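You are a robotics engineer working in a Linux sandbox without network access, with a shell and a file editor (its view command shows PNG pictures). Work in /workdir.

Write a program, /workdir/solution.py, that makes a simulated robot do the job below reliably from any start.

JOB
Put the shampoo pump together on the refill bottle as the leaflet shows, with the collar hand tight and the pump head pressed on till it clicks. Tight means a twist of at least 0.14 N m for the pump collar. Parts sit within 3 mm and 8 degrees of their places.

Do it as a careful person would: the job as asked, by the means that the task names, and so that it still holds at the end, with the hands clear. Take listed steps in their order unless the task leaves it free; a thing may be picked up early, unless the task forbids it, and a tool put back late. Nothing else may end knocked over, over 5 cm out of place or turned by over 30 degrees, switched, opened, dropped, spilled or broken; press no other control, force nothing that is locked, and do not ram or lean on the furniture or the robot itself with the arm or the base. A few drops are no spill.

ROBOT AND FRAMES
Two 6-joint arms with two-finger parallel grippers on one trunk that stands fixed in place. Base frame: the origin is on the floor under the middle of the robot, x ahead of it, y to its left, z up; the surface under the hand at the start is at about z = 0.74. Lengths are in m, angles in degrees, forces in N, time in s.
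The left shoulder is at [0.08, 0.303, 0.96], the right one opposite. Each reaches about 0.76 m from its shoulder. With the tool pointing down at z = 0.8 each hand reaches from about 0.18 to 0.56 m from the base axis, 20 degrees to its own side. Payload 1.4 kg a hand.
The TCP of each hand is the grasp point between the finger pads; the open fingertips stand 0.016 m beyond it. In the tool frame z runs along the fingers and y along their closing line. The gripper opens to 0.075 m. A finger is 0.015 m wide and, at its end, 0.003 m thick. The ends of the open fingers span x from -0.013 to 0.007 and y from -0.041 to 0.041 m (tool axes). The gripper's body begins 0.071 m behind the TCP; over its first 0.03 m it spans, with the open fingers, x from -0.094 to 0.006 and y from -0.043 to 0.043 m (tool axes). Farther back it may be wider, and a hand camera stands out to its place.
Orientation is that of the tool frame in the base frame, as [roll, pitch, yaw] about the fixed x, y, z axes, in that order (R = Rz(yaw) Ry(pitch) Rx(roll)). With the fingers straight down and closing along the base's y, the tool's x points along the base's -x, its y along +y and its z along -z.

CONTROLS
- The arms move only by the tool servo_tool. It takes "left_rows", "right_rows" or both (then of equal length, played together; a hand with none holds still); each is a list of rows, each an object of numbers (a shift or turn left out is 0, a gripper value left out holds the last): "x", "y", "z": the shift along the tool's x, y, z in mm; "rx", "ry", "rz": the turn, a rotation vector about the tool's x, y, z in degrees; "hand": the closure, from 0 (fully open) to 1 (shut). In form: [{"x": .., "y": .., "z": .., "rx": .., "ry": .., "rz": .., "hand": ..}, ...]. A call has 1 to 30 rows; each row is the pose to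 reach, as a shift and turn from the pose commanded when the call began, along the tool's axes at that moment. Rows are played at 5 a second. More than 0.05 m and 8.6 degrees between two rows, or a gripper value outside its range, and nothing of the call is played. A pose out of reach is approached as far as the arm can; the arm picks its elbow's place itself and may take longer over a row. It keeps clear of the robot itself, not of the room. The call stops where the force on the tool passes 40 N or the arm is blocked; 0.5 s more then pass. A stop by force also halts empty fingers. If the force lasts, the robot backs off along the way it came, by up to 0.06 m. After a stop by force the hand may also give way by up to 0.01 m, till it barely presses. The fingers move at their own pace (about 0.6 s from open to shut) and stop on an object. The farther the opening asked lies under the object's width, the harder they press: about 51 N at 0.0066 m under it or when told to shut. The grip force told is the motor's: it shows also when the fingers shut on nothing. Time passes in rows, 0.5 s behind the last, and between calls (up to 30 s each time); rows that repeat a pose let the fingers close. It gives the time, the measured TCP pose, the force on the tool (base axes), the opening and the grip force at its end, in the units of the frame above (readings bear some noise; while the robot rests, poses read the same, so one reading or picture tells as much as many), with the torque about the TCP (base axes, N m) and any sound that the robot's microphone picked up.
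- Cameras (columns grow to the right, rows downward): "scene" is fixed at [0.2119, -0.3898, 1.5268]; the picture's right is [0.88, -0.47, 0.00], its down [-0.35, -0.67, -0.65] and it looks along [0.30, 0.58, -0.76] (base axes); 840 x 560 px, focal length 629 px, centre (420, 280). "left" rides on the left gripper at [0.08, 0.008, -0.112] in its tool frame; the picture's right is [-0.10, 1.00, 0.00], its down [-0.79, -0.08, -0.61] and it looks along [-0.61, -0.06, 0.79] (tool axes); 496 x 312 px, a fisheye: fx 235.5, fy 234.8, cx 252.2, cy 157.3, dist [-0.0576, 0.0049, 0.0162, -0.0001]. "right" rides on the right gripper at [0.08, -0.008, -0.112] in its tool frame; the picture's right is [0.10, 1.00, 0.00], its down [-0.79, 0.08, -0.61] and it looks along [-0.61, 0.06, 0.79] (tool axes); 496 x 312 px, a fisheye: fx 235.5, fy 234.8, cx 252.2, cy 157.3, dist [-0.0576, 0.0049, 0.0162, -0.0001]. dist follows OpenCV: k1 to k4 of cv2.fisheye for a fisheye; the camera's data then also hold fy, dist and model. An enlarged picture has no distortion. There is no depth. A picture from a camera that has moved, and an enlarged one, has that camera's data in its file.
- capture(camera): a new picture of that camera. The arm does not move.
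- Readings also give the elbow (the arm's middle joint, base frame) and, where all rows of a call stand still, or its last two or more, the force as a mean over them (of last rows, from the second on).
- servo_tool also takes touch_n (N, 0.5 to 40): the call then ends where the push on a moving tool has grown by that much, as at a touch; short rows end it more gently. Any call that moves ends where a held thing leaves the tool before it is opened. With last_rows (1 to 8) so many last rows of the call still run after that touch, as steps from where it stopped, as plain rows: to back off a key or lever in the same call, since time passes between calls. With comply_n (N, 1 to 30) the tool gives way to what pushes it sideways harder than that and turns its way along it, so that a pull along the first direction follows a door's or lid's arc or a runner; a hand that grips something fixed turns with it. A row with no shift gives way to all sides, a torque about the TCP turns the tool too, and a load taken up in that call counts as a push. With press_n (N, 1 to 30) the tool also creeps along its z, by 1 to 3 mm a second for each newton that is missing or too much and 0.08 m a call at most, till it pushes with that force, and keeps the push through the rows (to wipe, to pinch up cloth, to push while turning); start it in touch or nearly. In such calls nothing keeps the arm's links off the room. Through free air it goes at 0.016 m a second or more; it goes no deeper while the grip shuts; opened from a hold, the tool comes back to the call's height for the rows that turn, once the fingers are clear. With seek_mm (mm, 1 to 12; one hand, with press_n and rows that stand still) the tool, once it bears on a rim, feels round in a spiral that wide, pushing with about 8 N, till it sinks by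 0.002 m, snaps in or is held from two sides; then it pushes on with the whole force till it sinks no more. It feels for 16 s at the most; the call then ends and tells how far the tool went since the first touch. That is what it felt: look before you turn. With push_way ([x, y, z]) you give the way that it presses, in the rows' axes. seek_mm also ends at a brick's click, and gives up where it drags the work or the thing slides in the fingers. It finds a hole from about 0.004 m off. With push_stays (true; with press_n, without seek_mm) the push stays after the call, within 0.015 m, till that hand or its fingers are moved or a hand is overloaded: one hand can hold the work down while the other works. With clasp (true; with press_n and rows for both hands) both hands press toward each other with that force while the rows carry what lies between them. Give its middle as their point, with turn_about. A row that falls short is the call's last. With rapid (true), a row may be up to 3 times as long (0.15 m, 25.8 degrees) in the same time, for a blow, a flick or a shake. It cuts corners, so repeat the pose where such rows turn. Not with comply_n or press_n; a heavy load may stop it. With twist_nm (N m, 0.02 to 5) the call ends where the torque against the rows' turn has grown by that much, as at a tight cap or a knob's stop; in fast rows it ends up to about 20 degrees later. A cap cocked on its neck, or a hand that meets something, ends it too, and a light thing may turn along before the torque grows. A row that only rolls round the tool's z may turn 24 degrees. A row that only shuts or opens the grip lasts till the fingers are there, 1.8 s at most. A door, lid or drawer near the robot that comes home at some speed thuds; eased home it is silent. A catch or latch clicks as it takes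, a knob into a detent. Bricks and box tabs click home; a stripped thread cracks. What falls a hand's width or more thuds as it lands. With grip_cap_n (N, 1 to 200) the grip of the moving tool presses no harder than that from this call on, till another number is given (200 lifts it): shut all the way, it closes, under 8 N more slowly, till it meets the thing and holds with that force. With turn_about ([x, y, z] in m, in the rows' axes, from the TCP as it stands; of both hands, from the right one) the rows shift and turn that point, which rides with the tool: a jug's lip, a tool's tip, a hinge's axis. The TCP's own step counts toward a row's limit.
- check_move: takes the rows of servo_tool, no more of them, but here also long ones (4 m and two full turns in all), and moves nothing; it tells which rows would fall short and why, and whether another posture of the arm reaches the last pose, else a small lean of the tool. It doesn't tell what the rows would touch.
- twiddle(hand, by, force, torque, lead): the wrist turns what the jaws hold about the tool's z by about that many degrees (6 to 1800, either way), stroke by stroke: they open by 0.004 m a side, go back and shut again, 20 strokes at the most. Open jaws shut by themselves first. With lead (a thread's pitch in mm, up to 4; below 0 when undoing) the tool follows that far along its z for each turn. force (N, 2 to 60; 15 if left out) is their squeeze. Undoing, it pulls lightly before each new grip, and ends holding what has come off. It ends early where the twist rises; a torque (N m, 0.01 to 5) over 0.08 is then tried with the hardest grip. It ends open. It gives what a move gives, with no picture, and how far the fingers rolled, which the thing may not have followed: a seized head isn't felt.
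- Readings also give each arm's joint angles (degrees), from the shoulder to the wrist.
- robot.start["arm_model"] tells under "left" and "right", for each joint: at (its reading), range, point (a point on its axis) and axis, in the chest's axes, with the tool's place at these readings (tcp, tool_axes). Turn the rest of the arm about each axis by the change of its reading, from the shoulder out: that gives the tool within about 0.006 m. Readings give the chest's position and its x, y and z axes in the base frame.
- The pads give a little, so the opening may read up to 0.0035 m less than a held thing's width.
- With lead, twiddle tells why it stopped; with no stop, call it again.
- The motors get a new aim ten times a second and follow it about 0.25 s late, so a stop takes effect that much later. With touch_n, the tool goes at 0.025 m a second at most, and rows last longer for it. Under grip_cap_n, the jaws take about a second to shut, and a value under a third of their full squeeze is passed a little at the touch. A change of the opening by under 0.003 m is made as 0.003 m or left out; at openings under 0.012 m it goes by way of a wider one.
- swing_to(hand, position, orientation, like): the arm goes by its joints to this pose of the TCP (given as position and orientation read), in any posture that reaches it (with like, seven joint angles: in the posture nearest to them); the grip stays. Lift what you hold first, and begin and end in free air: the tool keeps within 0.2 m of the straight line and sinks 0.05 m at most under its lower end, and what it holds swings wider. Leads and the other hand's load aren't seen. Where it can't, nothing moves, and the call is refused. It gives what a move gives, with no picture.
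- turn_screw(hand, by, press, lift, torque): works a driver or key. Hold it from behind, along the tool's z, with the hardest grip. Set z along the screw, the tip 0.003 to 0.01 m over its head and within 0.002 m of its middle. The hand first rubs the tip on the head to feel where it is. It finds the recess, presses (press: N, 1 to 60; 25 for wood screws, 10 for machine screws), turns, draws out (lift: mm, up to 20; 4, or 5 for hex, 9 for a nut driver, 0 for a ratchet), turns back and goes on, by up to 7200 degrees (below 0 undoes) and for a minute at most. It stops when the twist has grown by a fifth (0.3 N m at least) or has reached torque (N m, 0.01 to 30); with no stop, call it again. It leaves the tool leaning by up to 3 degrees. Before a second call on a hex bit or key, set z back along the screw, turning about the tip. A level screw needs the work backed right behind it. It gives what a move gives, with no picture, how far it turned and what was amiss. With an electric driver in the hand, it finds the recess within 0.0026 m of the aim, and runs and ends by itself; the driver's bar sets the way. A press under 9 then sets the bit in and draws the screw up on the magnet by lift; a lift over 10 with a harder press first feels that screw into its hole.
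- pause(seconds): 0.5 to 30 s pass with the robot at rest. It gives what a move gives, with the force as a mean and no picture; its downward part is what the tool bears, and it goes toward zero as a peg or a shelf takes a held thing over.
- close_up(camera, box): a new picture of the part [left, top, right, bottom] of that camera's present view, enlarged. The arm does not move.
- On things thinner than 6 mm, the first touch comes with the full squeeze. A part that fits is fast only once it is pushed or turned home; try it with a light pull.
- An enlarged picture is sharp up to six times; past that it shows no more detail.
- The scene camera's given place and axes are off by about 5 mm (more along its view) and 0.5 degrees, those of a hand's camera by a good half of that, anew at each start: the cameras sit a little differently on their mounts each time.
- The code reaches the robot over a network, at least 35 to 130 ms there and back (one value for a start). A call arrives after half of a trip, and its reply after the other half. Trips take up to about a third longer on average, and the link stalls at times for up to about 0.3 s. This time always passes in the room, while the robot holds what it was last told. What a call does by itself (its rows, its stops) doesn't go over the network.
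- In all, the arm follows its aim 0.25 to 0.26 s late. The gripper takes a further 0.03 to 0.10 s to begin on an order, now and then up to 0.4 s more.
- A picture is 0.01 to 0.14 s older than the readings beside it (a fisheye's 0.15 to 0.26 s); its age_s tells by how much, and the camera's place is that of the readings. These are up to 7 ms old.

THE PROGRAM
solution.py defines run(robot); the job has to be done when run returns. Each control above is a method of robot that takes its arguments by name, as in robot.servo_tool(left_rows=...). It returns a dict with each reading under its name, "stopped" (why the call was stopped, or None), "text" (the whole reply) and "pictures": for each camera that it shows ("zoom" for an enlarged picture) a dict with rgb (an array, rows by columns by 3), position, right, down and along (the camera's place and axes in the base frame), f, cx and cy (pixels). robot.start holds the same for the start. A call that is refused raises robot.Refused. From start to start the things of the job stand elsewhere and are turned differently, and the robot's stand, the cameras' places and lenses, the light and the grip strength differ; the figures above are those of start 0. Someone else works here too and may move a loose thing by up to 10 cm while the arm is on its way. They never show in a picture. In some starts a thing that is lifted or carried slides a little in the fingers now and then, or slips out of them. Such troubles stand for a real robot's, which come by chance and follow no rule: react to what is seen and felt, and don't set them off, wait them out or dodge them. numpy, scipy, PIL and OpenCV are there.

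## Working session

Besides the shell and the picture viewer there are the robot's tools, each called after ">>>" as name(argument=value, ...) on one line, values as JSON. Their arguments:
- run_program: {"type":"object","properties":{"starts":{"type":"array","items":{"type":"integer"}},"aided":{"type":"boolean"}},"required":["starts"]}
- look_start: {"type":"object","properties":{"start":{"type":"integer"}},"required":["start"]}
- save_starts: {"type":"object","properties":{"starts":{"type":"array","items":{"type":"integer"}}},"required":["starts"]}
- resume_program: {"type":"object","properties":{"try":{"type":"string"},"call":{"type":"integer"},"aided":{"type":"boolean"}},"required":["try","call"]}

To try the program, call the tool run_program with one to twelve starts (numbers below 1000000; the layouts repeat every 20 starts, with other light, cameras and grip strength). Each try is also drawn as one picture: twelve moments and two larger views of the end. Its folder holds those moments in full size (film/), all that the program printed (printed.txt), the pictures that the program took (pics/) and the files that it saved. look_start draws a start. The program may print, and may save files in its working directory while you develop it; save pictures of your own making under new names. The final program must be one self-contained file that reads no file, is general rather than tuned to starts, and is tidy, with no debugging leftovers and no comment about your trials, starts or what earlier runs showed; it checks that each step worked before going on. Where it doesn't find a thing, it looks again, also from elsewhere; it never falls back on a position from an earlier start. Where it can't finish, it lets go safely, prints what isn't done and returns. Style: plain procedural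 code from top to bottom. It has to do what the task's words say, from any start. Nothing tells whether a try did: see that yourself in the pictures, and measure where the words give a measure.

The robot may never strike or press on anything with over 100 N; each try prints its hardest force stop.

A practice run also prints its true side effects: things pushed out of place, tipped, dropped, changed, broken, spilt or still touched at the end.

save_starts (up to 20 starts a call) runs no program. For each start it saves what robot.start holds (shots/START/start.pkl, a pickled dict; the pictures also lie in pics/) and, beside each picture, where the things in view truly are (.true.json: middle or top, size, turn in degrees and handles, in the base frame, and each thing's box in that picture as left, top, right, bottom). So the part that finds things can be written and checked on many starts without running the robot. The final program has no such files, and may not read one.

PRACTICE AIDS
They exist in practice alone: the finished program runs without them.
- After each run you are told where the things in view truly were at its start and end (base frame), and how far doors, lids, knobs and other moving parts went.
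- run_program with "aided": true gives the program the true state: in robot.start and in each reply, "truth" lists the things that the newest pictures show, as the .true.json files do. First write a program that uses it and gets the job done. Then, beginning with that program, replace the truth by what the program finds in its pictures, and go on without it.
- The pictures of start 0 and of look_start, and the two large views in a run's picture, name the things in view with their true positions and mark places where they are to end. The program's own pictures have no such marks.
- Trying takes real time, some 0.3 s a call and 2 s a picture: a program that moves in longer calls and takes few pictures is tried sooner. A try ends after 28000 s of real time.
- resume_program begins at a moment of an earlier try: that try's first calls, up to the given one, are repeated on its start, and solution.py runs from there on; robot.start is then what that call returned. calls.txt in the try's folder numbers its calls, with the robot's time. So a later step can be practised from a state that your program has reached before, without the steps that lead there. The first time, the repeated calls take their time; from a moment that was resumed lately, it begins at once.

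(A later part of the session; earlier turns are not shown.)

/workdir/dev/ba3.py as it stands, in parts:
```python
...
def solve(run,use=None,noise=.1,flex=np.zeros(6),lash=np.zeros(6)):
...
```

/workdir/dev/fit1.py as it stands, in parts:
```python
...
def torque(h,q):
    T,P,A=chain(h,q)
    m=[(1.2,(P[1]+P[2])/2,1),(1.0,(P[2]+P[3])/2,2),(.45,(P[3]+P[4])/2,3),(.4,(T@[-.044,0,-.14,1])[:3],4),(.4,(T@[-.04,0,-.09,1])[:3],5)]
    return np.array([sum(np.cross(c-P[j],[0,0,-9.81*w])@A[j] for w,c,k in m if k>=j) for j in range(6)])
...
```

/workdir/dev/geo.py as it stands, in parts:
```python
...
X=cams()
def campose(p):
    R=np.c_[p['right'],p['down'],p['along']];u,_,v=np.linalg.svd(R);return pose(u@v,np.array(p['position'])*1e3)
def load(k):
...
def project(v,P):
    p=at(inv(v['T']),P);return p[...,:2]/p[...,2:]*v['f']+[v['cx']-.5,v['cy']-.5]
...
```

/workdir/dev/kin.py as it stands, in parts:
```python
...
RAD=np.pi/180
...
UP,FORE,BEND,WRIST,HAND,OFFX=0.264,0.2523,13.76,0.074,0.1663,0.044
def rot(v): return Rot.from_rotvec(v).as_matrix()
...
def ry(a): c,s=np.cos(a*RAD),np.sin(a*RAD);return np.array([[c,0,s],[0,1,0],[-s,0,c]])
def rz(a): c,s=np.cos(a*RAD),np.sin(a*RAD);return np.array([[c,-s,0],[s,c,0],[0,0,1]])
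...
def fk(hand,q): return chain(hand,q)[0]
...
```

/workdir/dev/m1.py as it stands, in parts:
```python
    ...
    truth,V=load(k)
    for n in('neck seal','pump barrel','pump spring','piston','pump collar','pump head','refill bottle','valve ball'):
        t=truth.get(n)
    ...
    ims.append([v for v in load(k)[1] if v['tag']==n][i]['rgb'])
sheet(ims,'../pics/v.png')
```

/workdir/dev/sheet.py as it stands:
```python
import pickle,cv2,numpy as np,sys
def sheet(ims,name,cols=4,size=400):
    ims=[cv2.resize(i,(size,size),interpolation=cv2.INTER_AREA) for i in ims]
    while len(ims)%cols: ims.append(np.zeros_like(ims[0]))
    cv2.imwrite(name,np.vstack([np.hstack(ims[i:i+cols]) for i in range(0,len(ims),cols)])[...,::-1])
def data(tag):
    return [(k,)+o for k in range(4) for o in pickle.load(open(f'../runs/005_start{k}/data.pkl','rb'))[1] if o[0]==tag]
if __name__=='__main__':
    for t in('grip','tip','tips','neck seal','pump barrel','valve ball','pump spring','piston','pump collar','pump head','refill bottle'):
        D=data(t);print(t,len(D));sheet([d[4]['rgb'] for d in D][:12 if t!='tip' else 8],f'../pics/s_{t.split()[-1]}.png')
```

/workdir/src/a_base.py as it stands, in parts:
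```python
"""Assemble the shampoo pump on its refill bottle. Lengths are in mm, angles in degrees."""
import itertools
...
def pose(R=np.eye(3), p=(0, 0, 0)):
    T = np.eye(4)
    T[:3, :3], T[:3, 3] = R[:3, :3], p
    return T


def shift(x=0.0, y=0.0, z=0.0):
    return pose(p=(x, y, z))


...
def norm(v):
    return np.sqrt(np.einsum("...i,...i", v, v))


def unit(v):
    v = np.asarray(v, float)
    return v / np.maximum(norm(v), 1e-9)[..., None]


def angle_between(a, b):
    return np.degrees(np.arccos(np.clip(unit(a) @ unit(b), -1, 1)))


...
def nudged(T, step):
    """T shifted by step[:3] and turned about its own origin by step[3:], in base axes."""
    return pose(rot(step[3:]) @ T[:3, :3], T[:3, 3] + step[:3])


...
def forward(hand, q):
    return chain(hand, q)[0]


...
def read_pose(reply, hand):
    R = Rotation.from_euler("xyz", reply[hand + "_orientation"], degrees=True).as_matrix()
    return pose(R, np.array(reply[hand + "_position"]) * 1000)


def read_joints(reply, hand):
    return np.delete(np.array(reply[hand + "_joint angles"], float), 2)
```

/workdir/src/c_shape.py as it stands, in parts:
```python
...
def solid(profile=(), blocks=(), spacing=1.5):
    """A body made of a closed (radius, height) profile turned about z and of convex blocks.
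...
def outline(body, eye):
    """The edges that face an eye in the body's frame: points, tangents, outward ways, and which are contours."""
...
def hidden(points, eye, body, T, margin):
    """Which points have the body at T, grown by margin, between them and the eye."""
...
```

View /workdir/pics/v.png

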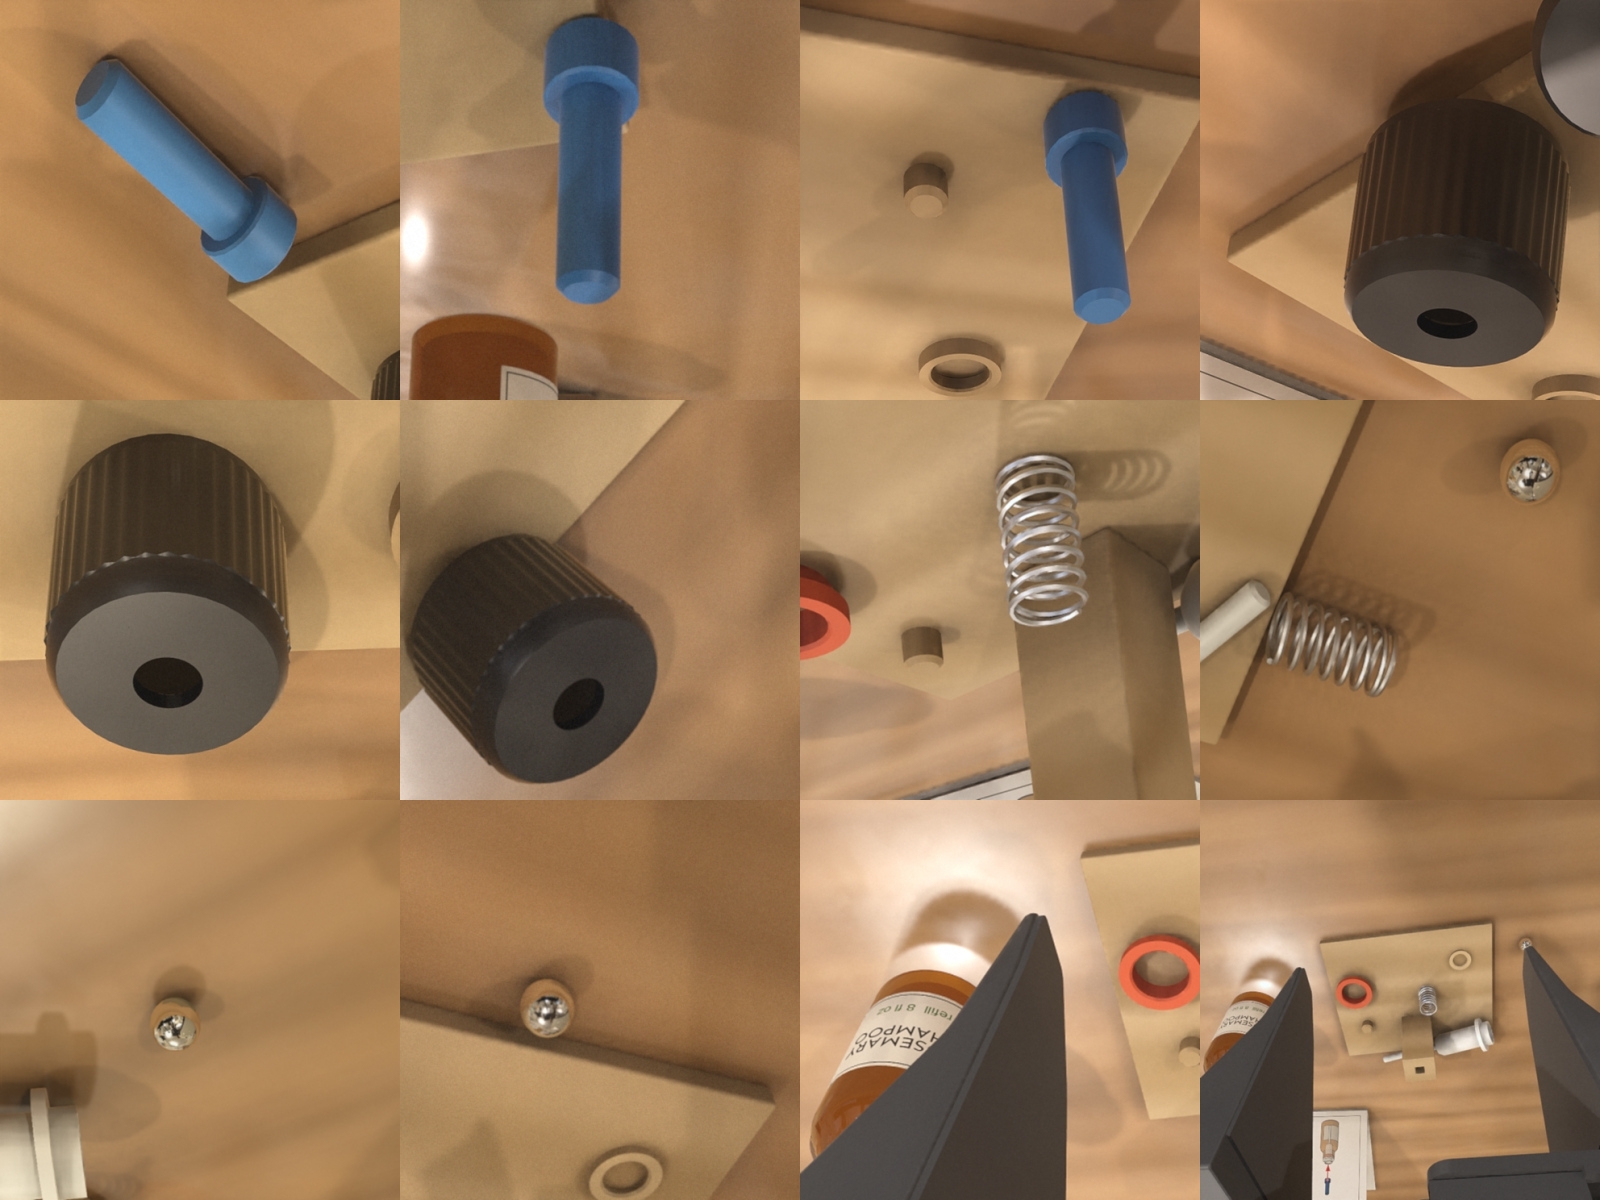

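```bash
cd /workdir/dev; cat > m2.py <<'E'
from geo import *
PROF={
'neck seal':[(12.75,0),(14.5,0),(15.5,1),(15.5,6),(18.5,6),(18.5,11),(14,11),(12.75,9.75)],
'pump barrel':[(0,0),(2.4,0),(3.2,1),(3.2,70),(9,70),(12,73),(12,120),(18,120),(18,124),(12.5,124),(12.5,131),(10,131),(10,80),(0,80)],
'piston':[(0,0),(7.5,0),(9,1.5),(9,9.5),(8,10.5),(5.5,10.5),(5.5,48),(3.5,50),(0,50)],
'pump collar':[(20,0),(23,0),(23,30),(22,33),(20,35.5),(6.25,35.5),(6.25,32.5),(20,32.5)],
'pump head':[(5.5,0),(9.5,0),(9.5,12),(14,12),(14,22),(12,24),(0,24),(0,12),(5.5,12)],
'refill bottle':[(0,0),(27,0),(29,2),(29,84),(27,90),(18.5,104),(18.5,122),(16,122),(16,100),(0,100)],
}
BL={'pump head':[box((12,-4,14),(46,4,21))]}
def samples(v,body,T,reach,n=41):
    eye=v['T'][:3,3];P,t,out,con=outline(body,at(inv(T),eye));P=at(T,P);t=t@T[:3,:3].T;out=out@T[:3,:3].T
    m=np.cross(t,unit(P-eye));ok=(norm(m)>.3)&~hidden(P+.3*unit(out),eye,body,T,-.1);m=unit(m);m*=np.sign((m*out).sum(1))[:,None]
    uv=project(v,P);ok&=((uv>8)&(uv<487)).all(1);P,t,m,con=P[ok],t[ok],m[ok],con[ok]
    if not len(P): return None
    s=np.linspace(-reach,reach,n)
    if 'blur' not in v: v['blur']=cv2.GaussianBlur(v['rgb'].astype(np.float32),(0,0),1)
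    I=np.mean([cv2.remap(v['blur'],project(v,P[:,None]+s[:,None]*m[:,None]+k*t[:,None]).astype(np.float32),None,cv2.INTER_LINEAR,borderMode=cv2.BORDER_REPLICATE) for k in(-.4,0,.4)],0)
    g=norm(I[:,4:]-I[:,:-4]);s=s[2:-2];k=(g*np.exp(-(s/reach)**2*1.5))[:,1:-1].argmax(1)+1;i=np.arange(len(P))
    a,b,c=g[i,k-1],g[i,k],g[i,k+1];off=s[k]+np.clip(.5*(a-c)/np.minimum(a-2*b+c,-1e-6),-1,1)*(s[1]-s[0])
    w=np.clip((b-np.median(g,1))/12,0,1)**2*((b>=a)&(b>=c))
    return P,m,off,w,con
def fit(V,body,T,N,reaches,shape=False):
    N=list(N);shots=sorted({v['r']['time'] for v in V});T=T.copy()
    for R in reaches:
        n=6+6*len(shots);H=np.diag(np.r_[[.01]*3,[.001]*3,np.tile([1]*3+[70]*3,len(shots))]);g=np.r_[np.zeros(6),-np.concatenate(N)]*np.diag(H);rows=[];sup=[]
        for v in V:
            k=shots.index(v['r']['time']);u=dict(v,T=nudged(v['T'],N[k]));S=samples(u,body,T,R);v['blur']=u.get('blur',v.get('blur'))
            if v['blur'] is None: del v['blur']
            if S is None: continue
            P,m,off,w,con=S;J=np.zeros((len(P),n));J[:,:6]=np.c_[m,np.cross(P-T[:3,3],m)*RAD];J[:,6+6*k:12+6*k]=-np.c_[m,np.cross(P-u['T'][:3,3],m)*RAD]
            sup.append(w*(abs(off)<.4));w=w/(1+(off/(R*.25))**2)**2/(R*.2)**2;H+=J.T@(J*w[:,None]);g+=J.T@(w*off);rows.append((J,w,off,at(inv(T),P),m@T[:3,:3],con))
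        d=np.linalg.solve(H,g);T=nudged(T,d[:6]);N=[a+d[6+6*k:12+6*k] for k,a in enumerate(N)]
    return T,N,np.concatenate(sup).mean(),rows,H
def overlay(v,body,T,N=np.zeros(6)):
    u=dict(v,T=nudged(v['T'],N));im=(255*(v['rgb']/255)**.7).astype(np.uint8);S=samples(u,body,T,1)
    if S:
      for p in project(u,S[0]): cv2.circle(im,(int(p[0]*16),int(p[1]*16)),16,(0,255,0),-1,cv2.LINE_AA,4)
    return im
if __name__=='__main__':
  out={}
  for name,prof in PROF.items():
    body=solid(prof,BL.get(name,()));ims=[]
    for k in range(4):
        truth,V=load(k);t=truth[name];V=[v for v in V if v['tag']==name];N=[np.zeros(6)]*len({v['r']['time'] for v in V});best=None
        for az in (range(0,360,90) if t['tilt'] and name!='pump head' else [0]) if t['tilt']<45 else range(0,360,20):
            R=rz(t['yaw']+az)@ry(t['tilt']);T=shift(*np.array(t['centre'])*1e3)@R@shift(*-body['middle'])
            T,n,s,_,_=fit(V,body,T,N,[5,4,3,2,1.5])
            if best is None or s>best[0]: best=(s,T,n)
        T,n,s,_,_=fit(V,body,best[1],best[2],[2,1.5,1.2,1,1]);out[name,k]=(T,n)
        print(name,k,round(s,2),at(T,body['middle'])-np.array(t['centre'])*1e3,angle_between(T[:3,2],UP).round(1),t['tilt'])
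        sh=sorted({v['r']['time'] for v in V});ims+=[overlay(v,body,T,n[sh.index(v['r']['time'])]) for v in V]
    out[name]=ims
  pickle.dump(out,open('m2.pkl','wb'))
  sheet([out[n][i] for n,ii in zip(PROF,((0,6),(0,9),(0,6),(0,3),(3,6),(2,4))) for i in ii],'../pics/v.png')
E
time python3 m2.py
```

```text
neck seal 0 0.01 [-0.27 -0.25  0.42] 3.7 0
neck seal 1 0.07 [ 0.39 -0.29 -0.55] 18.1 20
neck seal 2 0.03 [ 0.21 -0.7  -0.29] 2.3 0
neck seal 3 0.02 [ 0.23 -0.01 -0.26] 1.4 0
pump barrel 0 0.03 [-1.22  0.75  0.61] 81.8 83
pump barrel 1 0.04 [-0.5   0.36  1.47] 94.2 93
pump barrel 2 0.02 [ 1.14 -1.06 -1.35] 83.2 83
pump barrel 3 0.03 [ 0.63 -0.36 -0.59] 87.1 87
piston 0 0.02 [ 0.96  1.8  -1.28] 2.7 0
piston 1 0.09 [-1.65  0.68 -0.02] 94.9 95
piston 2 0.09 [ 0.63  1.18 -0.93] 0.5 0
piston 3 0.02 [ 0.09 -0.68  0.4 ] 1.3 0
pump collar 0 0.02 [-1.03  0.54  0.41] 1.9 0
pump collar 1 0.06 [ 0.44 -0.46 -0.5 ] 0.9 0
pump collar 2 0.02 [ 0.16 -0.21 -0.73] 16.3 18
pump collar 3 0.13 [ 0.83 -1.94 -0.25] 0.1 0
pump head 0 0.04 [ 0.5   1.48 -1.42] 22.2 21
pump head 1 0.03 [ 0.34  0.28 -0.61] 1.0 0
pump head 2 0.06 [ 0.4  -0.7  -1.29] 6.3 0
pump head 3 0.13 [ 0.74 -0.32 -1.06] 5.1 0
refill bottle 0 0.05 [-1.14 -1.41  1.09] 0.5 0
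refill bottle 1 0.02 [ 0.38  0.5  -0.42] 0.4 0
refill bottle 2 0.02 [ 0.29  0.48 -0.47] 1.2 0
refill bottle 3 0.01 [0.99 0.   0.08] 0.4 0
real	0m17.765s
user	0m17.479s
sys	0m0.492s
```

View /workdir/pics/v.png

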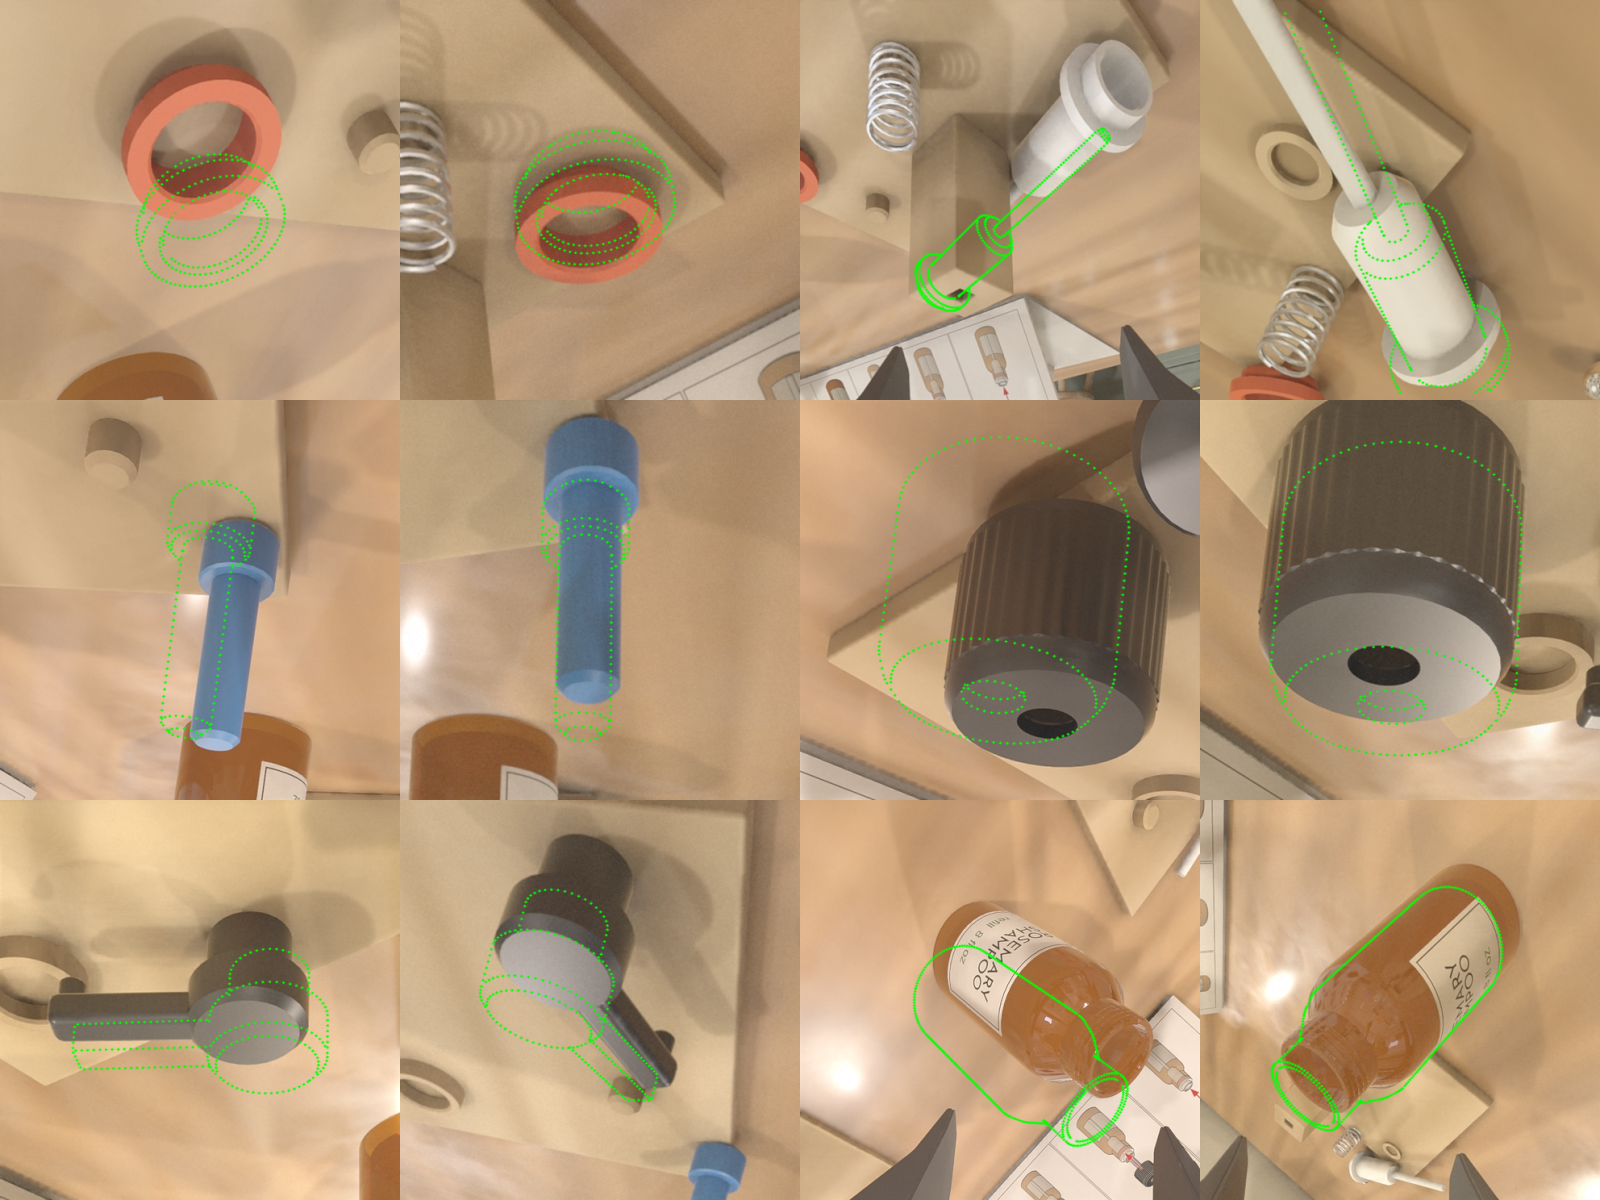

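```bash
cd /workdir/dev; cat > m3.py <<'E'
from geo import *
import fit1
print(np.array(X)[:,:12])
for k in range(4):
    truth,V=load(k)
    for name,f in (('neck seal',lambda I:(I[...,0]>1.9*I[...,1])&(I[...,1]<1.5*I[...,2])),('piston',lambda I:I[...,2]>1.3*I[...,0])):
      for v in V:
        if v['tag']==name:
            h=v['hand'];q=read_joints(v['r'],h);m=f(v['rgb'].astype(float));y,x=np.nonzero(m);c=np.array(truth[name]['centre'])*1e3
            d=norm(c-v['T'][:3,3])
            print(k,name,(np.array([(x.min()+x.max())/2,(y.min()+y.max())/2])-project(v,c))*d/v['f'],round(d),q.round(),sag(h,q),gap(read_pose(v['r'],h),forward(h,q)),(inv(read_pose(v['r'],h))@campose(v))[:3,3],v['cx'],v['cy'])
print(FLEX*fit1.torque(h,q))
E
python3 m3.py; cat ../runs/005_start0/calls.txt | head -30
```

```text
[[-2.08  0.12  0.08  1.19  1.42 -0.53 -1.13  0.72 -3.69 -0.43  0.12  0.12]
 [ 0.63  0.04 -0.28 -2.24 -0.81  2.37  3.06  3.72 -2.11  0.19  0.13  0.02]
 [ 1.77  0.08 -0.49 -3.    0.52 -2.34  2.33  2.15  8.13 -0.31 -0.11 -0.09]
 [ 0.59  0.14 -0.85 -3.2  -1.92 -1.13  2.1   1.56 -6.59  0.04  0.12  0.07]]
0 neck seal [ -2.11 -20.51] 248 [  1.  12. 121.  16.  70. -59.] [-0.    0.24  0.65  0.14  0.06  0.  ] [-0.16 -0.14 -0.01 -0.02  0.01 -0.06] [  80.29    7.39 -111.61] 300.5 732.9
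0 neck seal [ 24.04 -11.67] 245 [ 16.  16. 116.  17. 106.  19.] [-0.    0.26  0.65  0.14 -0.05  0.  ] [-0.08  0.19 -0.23 -0.02  0.01  0.01] [  80.32    8.32 -111.58] 255.1 726.7
0 neck seal [ 23.58 -10.55] 236 [ 5. 46. 64. 62. 86.  6.] [-0.    0.39  0.66  0.03  0.02 -0.  ] [ 0.24  0.17  0.2  -0.04 -0.07  0.02] [  80.27    8.12 -111.39] 261.0 700.4
0 piston [7.71 3.84] 176 [ 26.  30. 112.  -3.  64. -27.] [0.   0.31 0.62 0.18 0.07 0.  ] [ 0.02  0.02 -0.27  0.    0.   -0.04] [  79.27   -7.03 -111.62] 219.1 686.4
0 piston [19.59 -3.9 ] 177 [ 36.  37.  91.  24. 108.  39.] [ 0.    0.35  0.67  0.13 -0.05 -0.  ] [ 0.02 -0.36 -0.21 -0.04  0.06 -0.04] [  80.16   -7.14 -112.34] 266.4 693.0
0 piston [11.76  7.65] 211 [ 41.  67.  27.  79. 103. -11.] [ 0.    0.45  0.66  0.03 -0.05  0.  ] [ 0.12  0.12  0.02  0.04 -0.04 -0.04] [  79.28   -7.84 -112.74] 237.7 754.3
1 neck seal [-0.51  4.22] 246 [ -7.  33.  92.  29.  62. -42.] [ 0.    0.34  0.67  0.11  0.09 -0.  ] [-0.21 -0.36 -0.29 -0.04  0.01  0.07] [  80.38    7.59 -111.42] 266.4 749.9
1 neck seal [-8.68  3.9 ] 245 [  8.  38.  79.  41. 101.  20.] [-0.    0.37  0.69  0.1  -0.04  0.  ] [ 0.44  0.33  0.12  0.   -0.1  -0.05] [  80.21    8.32 -111.26] 243.1 754.6
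1 neck seal [-0.11  3.05] 249 [ 10.  65.  28.  79. 100.  -5.] [-0.    0.44  0.66  0.03 -0.04  0.  ] [-0.32 -0.11  0.07  0.05  0.05 -0.05] [  80.99    7.99 -110.8 ] 260.6 705.0
1 piston [ -4.84 -11.03] 201 [-10.  34.  98.  16.  61. -43.] [0.   0.34 0.65 0.14 0.09 0.  ] [ 0.1  -0.17 -0.2  -0.01  0.03  0.01] [  79.37   -8.   -111.39] 237.7 754.3
1 piston [-4.52 -1.06] 202 [-2. 44. 76. 39. 99. 43.] [ 0.    0.39  0.68  0.1  -0.03 -0.  ] [ 0.03 -0.15 -0.09  0.05 -0.02  0.01] [  80.23   -7.14 -112.15] 271.5 757.4
1 piston [-5.26 -4.29] 204 [ -2.  60.  47.  61.  86. -14.] [ 0.    0.44  0.68  0.06  0.01 -0.  ] [ 0.37 -0.33  0.27  0.01 -0.06 -0.07] [  79.18   -7.29 -111.95] 243.1 700.7
2 neck seal [-1.61  7.45] 235 [-21.  28. 101.  25.  63. -44.] [0.   0.31 0.65 0.12 0.09 0.  ] [ 0.26 -0.23 -0.05  0.02 -0.01 -0.07] [  80.2     7.43 -111.31] 272.0 730.1
2 neck seal [-17.86  -1.17] 237 [ -7.  36.  84.  42. 101.  33.] [ 0.    0.35  0.68  0.09 -0.04 -0.  ] [ 0.12 -0.05 -0.13 -0.01  0.01  0.02] [  80.22    7.59 -111.82] 249.1 705.5
2 neck seal [ 2.74 18.11] 239 [  0.  44.  70.  54. 101. -48.] [ 0.    0.38  0.67  0.05 -0.05  0.  ] [-0.21  0.03 -0.4  -0.    0.04  0.05] [  79.96    7.54 -111.47] 283.8 717.4
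2 piston [  0.63 -12.47] 171 [ 28.  30. 105.  10.  56. -36.] [ 0.    0.32  0.64  0.15  0.1  -0.  ] [ 0.25 -0.32  0.29 -0.03 -0.02 -0.03] [  80.03   -7.04 -112.49] 220.9 668.7
2 piston [-10.25  -5.39] 172 [ 41.  37.  89.  30. 105.  36.] [ 0.    0.36  0.67  0.12 -0.05 -0.  ] [-0.31  0.16 -0.22 -0.01 -0.03  0.05] [  80.57   -8.33 -112.6 ] 261.5 675.4
2 piston [ -7.26 -12.24] 172 [41. 47. 69. 45. 93. -1.] [ 0.    0.4   0.69  0.09 -0.01  0.  ] [-0.11  0.05  0.04 -0.09 -0.01  0.02] [  80.41   -7.83 -112.87] 238.9 702.2
3 neck seal [1.03 8.76] 249 [-18.   4. 131.  19.  70. -37.] [ 0.    0.19  0.62  0.11  0.07 -0.  ] [-0.29  0.16 -0.3  -0.06  0.06  0.06] [  80.18    8.16 -111.62] 272.1 738.4
3 neck seal [-13.66   2.41] 249 [  3.   3. 132.  18. 110.  32.] [-0.    0.18  0.63  0.12 -0.06  0.  ] [-0.29 -0.2  -0.38 -0.04  0.09 -0.11] [  79.84    8.22 -111.57] 231.7 757.7
3 neck seal [-5.51 14.86] 250 [  1.  48.  66.  79. 102.  -6.] [-0.    0.38  0.6  -0.07 -0.05  0.  ] [-0.09 -0.33 -0.18 -0.08  0.08 -0.03] [  80.16    8.11 -111.46] 254.8 574.6
3 piston [-8.05 -6.47] 172 [ 26.  53.  62.  32.  76. -23.] [0.   0.43 0.72 0.15 0.04 0.  ] [-0.19  0.48  0.6   0.02 -0.03 -0.04] [  78.75   -7.63 -111.68] 219.0 689.2
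3 piston [-7.05  1.66] 172 [ 32.  48.  74.  22. 108.  33.] [ 0.    0.41  0.71  0.16 -0.05 -0.  ] [-0.15  0.11  0.08 -0.   -0.05  0.03] [  79.51   -7.14 -111.76] 258.8 699.6
3 piston [ 2.77 11.85] 202 [20. 71. 26. 72. 79. 78.] [ 0.    0.46  0.67  0.05  0.05 -0.  ] [-0.06  0.2  -0.26  0.03  0.1  -0.02] [  80.44   -6.95 -112.  ] 248.9 645.2
[ 0.    0.46  0.68  0.05  0.05 -0.  ]
1 0.9 s swing_to
2 2.3 s swing_to
3 3.5 s servo_tool
4 3.6 s capture
5 3.7 s close_up
6 3.8 s close_up
7 3.9 s close_up
8 4.0 s capture
9 4.2 s close_up
10 4.3 s close_up
11 4.4 s close_up
12 7.6 s servo_tool
13 8.8 s servo_tool
14 8.9 s close_up
15 9.1 s close_up
16 11.3 s servo_tool
17 11.4 s close_up
18 11.5 s close_up
19 13.7 s servo_tool
20 13.8 s close_up
21 13.9 s close_up
22 18.4 s servo_tool
23 18.5 s close_up
24 18.6 s close_up
25 21.8 s servo_tool
26 24.5 s servo_tool
27 27.8 s servo_tool
28 29.2 s servo_tool
29 29.3 s close_up
30 29.4 s close_up
```

```bash
cd /workdir/dev; cat > m3.py <<'E'
from geo import *
import geo
X0=np.array(X)
for sc in (1,0,-1):
  geo.X[:]=list(X0*sc);E=[]
  for k in range(4):
    truth,V=load(k)
    for name,f in (('neck seal',lambda I:(I[...,0]>1.9*I[...,1])&(I[...,1]<1.5*I[...,2])),('piston',lambda I:I[...,2]>1.3*I[...,0])):
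      e=[]
      for v in V:
        if v['tag']==name:
            m=cv2.erode(f(v['rgb'].astype(float)).astype(np.uint8),np.ones((5,5)));y,x=np.nonzero(m);c=np.array(truth[name]['centre'])*1e3
            d=norm(c-v['T'][:3,3]);e+=list((np.array([(x.min()+x.max())/2,(y.min()+y.max())/2])-project(v,c))*d/v['f'])
      print(sc,k,name,np.round(e,0))
for k in range(4):
  a=pickle.load(open(f'../shots/{k}/start.pkl','rb'))
  print(a['left_position'],a['right_position'],a['pictures']['scene']['position'])
E
python3 m3.py; ls ../runs/004_start0 ../runs/005_start0 ../runs/004_start0/pics | head -40
```

```text
1 0 neck seal [ -1. -18.  25.  -6.  21. -10.]
1 0 piston [ 8.  4. 20. -4. 12.  8.]
../runs/004_start0:
calls.txt
data.pkl
film
film.png
pics
printed.txt
solution.py

../runs/004_start0/pics:
000_left.json
000_left.png
000_right.json
000_right.png
000_scene.json
000_scene.png
006_left.json
006_left.png
007_right.json
007_right.png
011_left.json
011_left.png
012_right.json
012_right.png
015_left.json
015_left.png
016_right.json
016_right.png
020_left.json
020_left.png
021_right.json
021_right.png
024_left.json
024_left.png
025_right.json
025_right.png
029_left.json
029_left.png
030_right.json
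030_right.pngTraceback (most recent call last):
  File "/workdir/dev/m3.py", line 13, in <module>
    d=norm(c-v['T'][:3,3]);e+=list((np.array([(x.min()+x.max())/2,(y.min()+y.max())/2])-project(v,c))*d/v['f'])
                                               ~~~~~^^
    return umr_minimum(a, axis, None, out, keepdims, initial, where)
ValueError: zero-size array to reduction operation minimum which has no identity
```

```bash
cd /workdir/dev; sed -i 's/;c=np.array(truth\[name\]/\n            if not len(x): continue\n            c=np.array(truth[name]/' m3.py; python3 m3.py; cd ..; python3 - <<'E'
import cv2,numpy as np,json
for k in range(2):
  ims=[cv2.imread(p) for p in (f'runs/004_start{k}/pics/000_left.png',f'runs/005_start{k}/pics/000_left.png',f'shots/{k}/pics/000_left.png')]
  print([np.abs(a.astype(int)-ims[0]).mean() for a in ims])
E
```

```text
1 0 neck seal [ -1. -18.  25.  -6.  21. -10.]
1 0 piston [ 8.  4. 20. -4. 12.  8.]
1 1 neck seal [-12.   7.]
1 1 piston [ -5. -11.  -5.  -1.  -5.  -4.]
1 2 neck seal [ -5.  12. -20.  10.  11.  29.]
1 2 piston [  1. -12. -10.  -5.  -7. -12.]
1 3 neck seal [ 7. 20.]
1 3 piston [-8. -7. -7.  4.  3. 12.]
0 0 neck seal [-3.  7. -2.  0. -4. -3.]
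0 0 piston [  9. -27. -13. -17.   0. -30.]
0 1 neck seal [-18. -13.]
0 1 piston [  7.  -5.   3. -13.   8.  -4.]
0 2 neck seal [-18. -15.  -2. -13.  -6.  -4.]
0 2 piston [  9.  -0.   3. -12.   8.  -7.]
0 3 neck seal [11. -6.]
0 3 piston [  5. -11.  -5.  -8.  -5.  -2.]
-1 0 neck seal [ -5.  35. -31.   6. -30.   4.]
-1 0 piston [  6. -57. -46. -28. -13. -65.]
-1 1 neck seal [-26. -31.]
-1 1 piston [ 19.   2.  10. -25.  21.  -4.]
-1 2 neck seal [-29. -43.  17. -34. -20. -36.]
-1 2 piston [ 17.  13.  17. -18.  23.  -1.]
-1 3 neck seal [ 16. -32.]
-1 3 piston [ 18. -15.  -2. -19. -12. -16.]
[0.3276, 0.3427, 0.9989] [0.2709, -0.0235, 0.9995] [ 0.21 -0.39  1.53]
[0.2537, 0.4738, 0.9976] [0.2712, -0.4502, 0.9961] [0.23 0.07 1.87]
[0.2051, 0.5189, 0.9973] [0.3014, -0.3934, 0.9958] [ 0.18 -0.51  1.68]
[0.275, 0.2784, 1.0205] [0.3107, -0.3701, 0.9968] [0.15 0.77 1.45]
[np.float64(0.0), np.float64(0.0), np.float64(0.0)]
[np.float64(0.0), np.float64(0.0), np.float64(0.0)]
```

```bash
cd /workdir/dev; cat ba.py | head -40; cat > m3.py <<'E'
from geo import *
def fish(v,P):
    p=at(inv(v['T']),P);r=np.hypot(p[...,0],p[...,1]);t=np.arctan2(r,p[...,2]);k=v['dist'];d=t*(1+k[0]*t**2+k[1]*t**4+k[2]*t**6+k[3]*t**8)
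    return p[...,:2]*(d/r)[...,None]*[v['f'],v['fy']]+[v['cx']-.5,v['cy']-.5]
ims=[]
for k in (0,2):
  truth,V=load(k);V=[v for v in V if v['tag']=='fish']
  views=pickle.load(open(f'ba_004_start{k}.pkl','rb'))[0]
  for h,r,p in views[:4]:
    x=X[k][:12] if h=='left' else X[k][12:];q=read_joints(r,h)
    V.append(dict(p,T=forward(h,q+x[:6]+sag(h,q))@inv(read_pose(r,h))@campose(p)@pose(rot(x[9:12]),x[6:9])))
  for v in V:
    im=v['rgb'].copy()
    for t in truth.values():
        u=fish(v,np.array(t['centre'])*1e3);cv2.circle(im,(int(u[0]),int(u[1])),2,(0,255,0),-1)
    ims.append(im)
cv2.imwrite('../pics/v.png',np.vstack([np.hstack(ims[i:i+3]) for i in range(0,12,3)])[...,::-1])
E
python3 m3.py
```

```text
import pickle,sys,cv2,itertools,json
from kin import *
from scipy.optimize import least_squares
from scipy.sparse import lil_matrix
np.set_printoptions(precision=2,suppress=True,linewidth=200)
def campose(p):
    R=np.c_[p['right'],p['down'],p['along']];u,_,v=np.linalg.svd(R);return pose(u@v,p['position'])
def rays(p,uv):
    if p.get('model')=='fisheye':
        x=(uv-[p['cx'],p['cy']])/[p['f'],p['fy']];rd=np.linalg.norm(x,axis=1);t=rd.copy();k=p['dist']
        for _ in range(10): t=rd/(1+k[0]*t**2+k[1]*t**4+k[2]*t**6+k[3]*t**8)
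        return np.c_[x/rd[:,None]*np.sin(t)[:,None],np.cos(t)]
    d=np.c_[(uv-[p['cx'],p['cy']])/p['f'],np.ones(len(uv))];return d/np.linalg.norm(d,axis=1)[:,None]
def solve(run):
    st,out=pickle.load(open(f'../runs/{run}/data.pkl','rb'))
    views=[(h,rec['r'],rec[h]) for rec in out for h in SIDE]
    sift=cv2.SIFT_create(3000,contrastThreshold=.02)
    F=[]
    masks={}
    for h in SIDE:
        S=np.array([cv2.cvtColor(v[2]['rgb'],cv2.COLOR_RGB2GRAY) for v in views if v[0]==h]);m=(np.percentile(S,80,axis=0)<110).astype(np.uint8)
        masks[h]=cv2.resize(1-cv2.dilate(m,np.ones((7,7))),None,fx=2,fy=2)
    for h,r,p in views:
        g=cv2.resize(cv2.cvtColor(p['rgb'],cv2.COLOR_RGB2GRAY),None,fx=2,fy=2,interpolation=cv2.INTER_CUBIC)
        k,d=sift.detectAndCompute(g,masks[h]);uv=(np.array([x.pt for x in k])+.5-.25)/2
        d=np.sqrt(d/d.sum(1,keepdims=True));F.append((rays(p,uv),d))
    C=[campose(v[2]) for v in views];bf=cv2.BFMatcher()
    par={}
    def find(a):
        while par.setdefault(a,a)!=a: a=par[a]
        return a
    for i,j in itertools.combinations(range(len(views)),2):
        m=[(a.queryIdx,a.trainIdx) for a,b in bf.knnMatch(F[i][1],F[j][1],2) if a.distance<.72*b.distance]
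        if len(m)<15: continue
        m=np.array(m);a=F[i][0][m[:,0]];b=F[j][0][m[:,1]]
        E,ok=cv2.findEssentialMat(a[:,:2]/a[:,2:],b[:,:2]/b[:,2:],np.eye(3),cv2.RANSAC,.999,.003)
        if ok is None or ok.sum()<14: continue
        for x,y in m[ok.ravel()>0]: par[find((i,x))]=find((j,y))
    tr={}
    for a in list(par): tr.setdefault(find(a),[]).append(a)
```

View /workdir/pics/v.png

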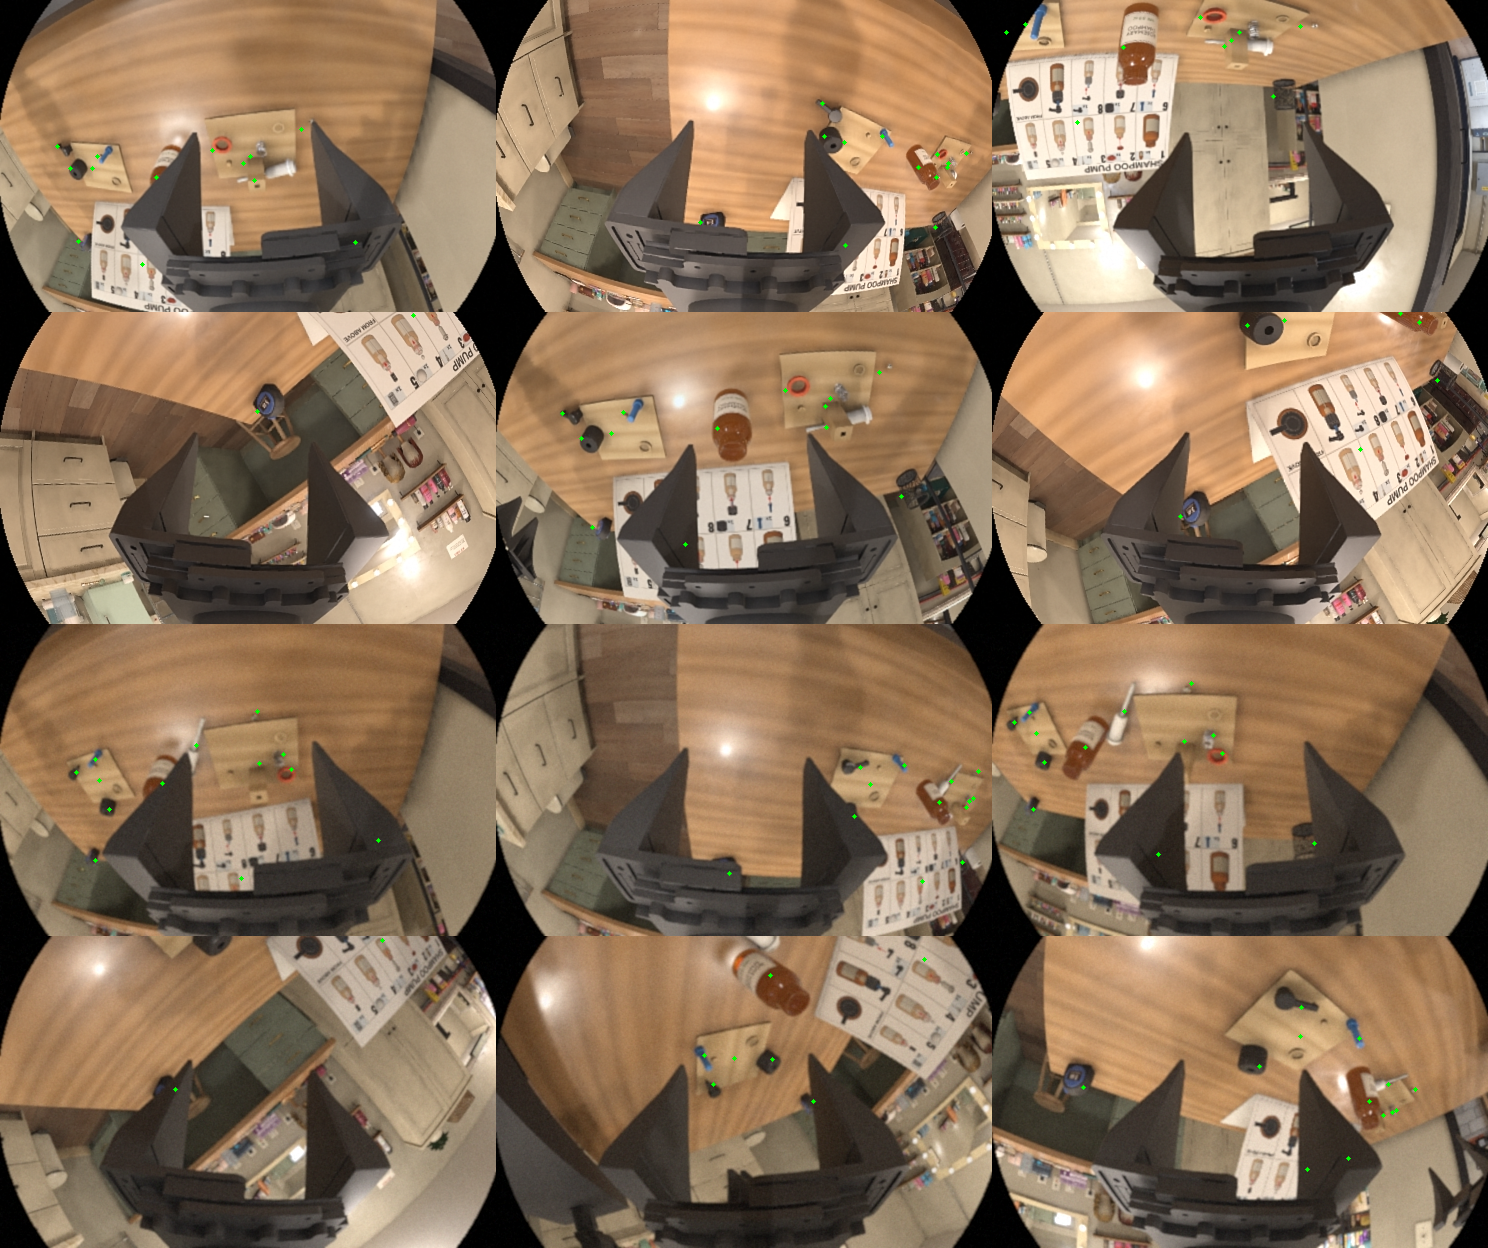

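```bash
cd /workdir/dev; cat fit1.py | head -50; cat > m4.py <<'E'
from geo import *
st,out=pickle.load(open('../runs/004_start0/data.pkl','rb'))
print(out[0].keys(),out[0]['r'].keys(),out[0]['left'].keys())
import json
print(open('../runs/004_start0/pics/006_left.json').read()[:1500])
import kin
q=np.array([10,30,90,20,70,30.]);print(kin.fk('left',q),forward('left',q))
E
python3 m4.py
```

```text
from ba import *
def torque(h,q):
    T,P,A=chain(h,q)
    m=[(1.2,(P[1]+P[2])/2,1),(1.0,(P[2]+P[3])/2,2),(.45,(P[3]+P[4])/2,3),(.4,(T@[-.044,0,-.14,1])[:3],4),(.4,(T@[-.04,0,-.09,1])[:3],5)]
    return np.array([sum(np.cross(c-P[j],[0,0,-9.81*w])@A[j] for w,c,k in m if k>=j) for j in range(6)])
def prep(run):
    views,C0,C,cnt,cov,X=pickle.load(open(f'ba_{run}.pkl','rb'))
    D=[]
    for v,a,b,c in zip(views,C0,C,cnt):
        if c<50: continue
        h=v[0];T=reading(v[1],h);q=ik(h,T);D.append((h,q,np.linalg.inv(T)@a,b,torque(h,q)))
    return D
def res(x,D,mode,pr=True):
    G=pose(rot(x[:3]*RAD),x[3:6]/1e3);s=1+x[6]/100;out=[]
    for h,q,M,C,tq in D:
        y=x[7:31] if h=='left' else x[31:55]
        qq=q+y[:6]+(y[12:18]*tq if mode>0 else 0)+(y[18:24]*(q-[0,10,100,50,90,0])/100 if mode>1 else 0)
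        P=fk(h,qq)@M@pose(rot(y[6:9]*RAD),y[9:12]/1e3);Cc=C.copy();Cc[:3,3]=(Cc[:3,3]-[.3,0,1])*s+[.3,0,1];Cc=G@Cc
        out.append(np.r_[(P-Cc)[:3,3]*1e3,Rot.from_matrix(P[:3,:3].T@Cc[:3,:3]).as_rotvec()/RAD*5])
    if not pr: return np.array(out)
    w=np.r_[np.zeros(7),np.tile(np.r_[[1/3]*6,[1/.3]*3,[1/3]*3,[1/1]*6,[1/2]*6],2)]
    return np.r_[np.ravel(out),x*w*.5]
if __name__=='__main__':
  for run in sys.argv[1:]:
    D=prep(run)
    for mode in (0,1,2):
        x=least_squares(res,np.zeros(55),args=(D,mode),max_nfev=6).x;e=res(x,D,mode,False)
        print(run,mode,'rms mm',np.sqrt((e[:,:3]**2).mean(0)),'deg',np.sqrt((e[:,3:]**2).mean(0))/5,'gauge',x[:7])
        if mode<2:
          for y in (x[7:31],x[31:]): print('    off',y[:6],'mount',y[6:12],'flex',y[12:18] if mode else '')
dict_keys(['r', 'cmd', 'left', 'right']) dict_keys(['stopped', 'text', 'time', 'left_position', 'left_orientation', 'left_force', 'left_mean force', 'left_wrist_torque', 'left_grip_width', 'left_finger_force', 'left_joint angles', 'left_elbow', 'right_position', 'right_orientation', 'right_force', 'right_mean force', 'right_wrist_torque', 'right_grip_width', 'right_finger_force', 'right_joint angles', 'right_elbow', 'chest position', 'chest axes', 'truth']) dict_keys(['position', 'right', 'down', 'along', 'f', 'cx', 'cy', 'fy', 'dist', 'model', 'age_s', 'rgb'])
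{"position": [0.1946, 0.1554, 0.9673], "right": [-0.4177, 0.9086, 0.0065], "down": [-0.0239, -0.0182, 0.9996], "along": [0.9082, 0.4173, 0.0294], "f": 235.5, "cx": 252.2, "cy": 157.3, "fy": 234.8, "dist": [-0.0576, 0.0049, 0.0162, -0.0001], "model": "fisheye", "age_s": 0.216}
[[-0.84 -0.05  0.54  0.55]
 [-0.33  0.83 -0.44  0.14]
 [-0.43 -0.55 -0.72  0.92]
 [ 0.    0.    0.    1.  ]] [[ -0.84  -0.05   0.54 547.03]
 [ -0.33   0.83  -0.44 135.38]
 [ -0.43  -0.55  -0.72 922.94]
 [  0.     0.     0.     1.  ]]
```

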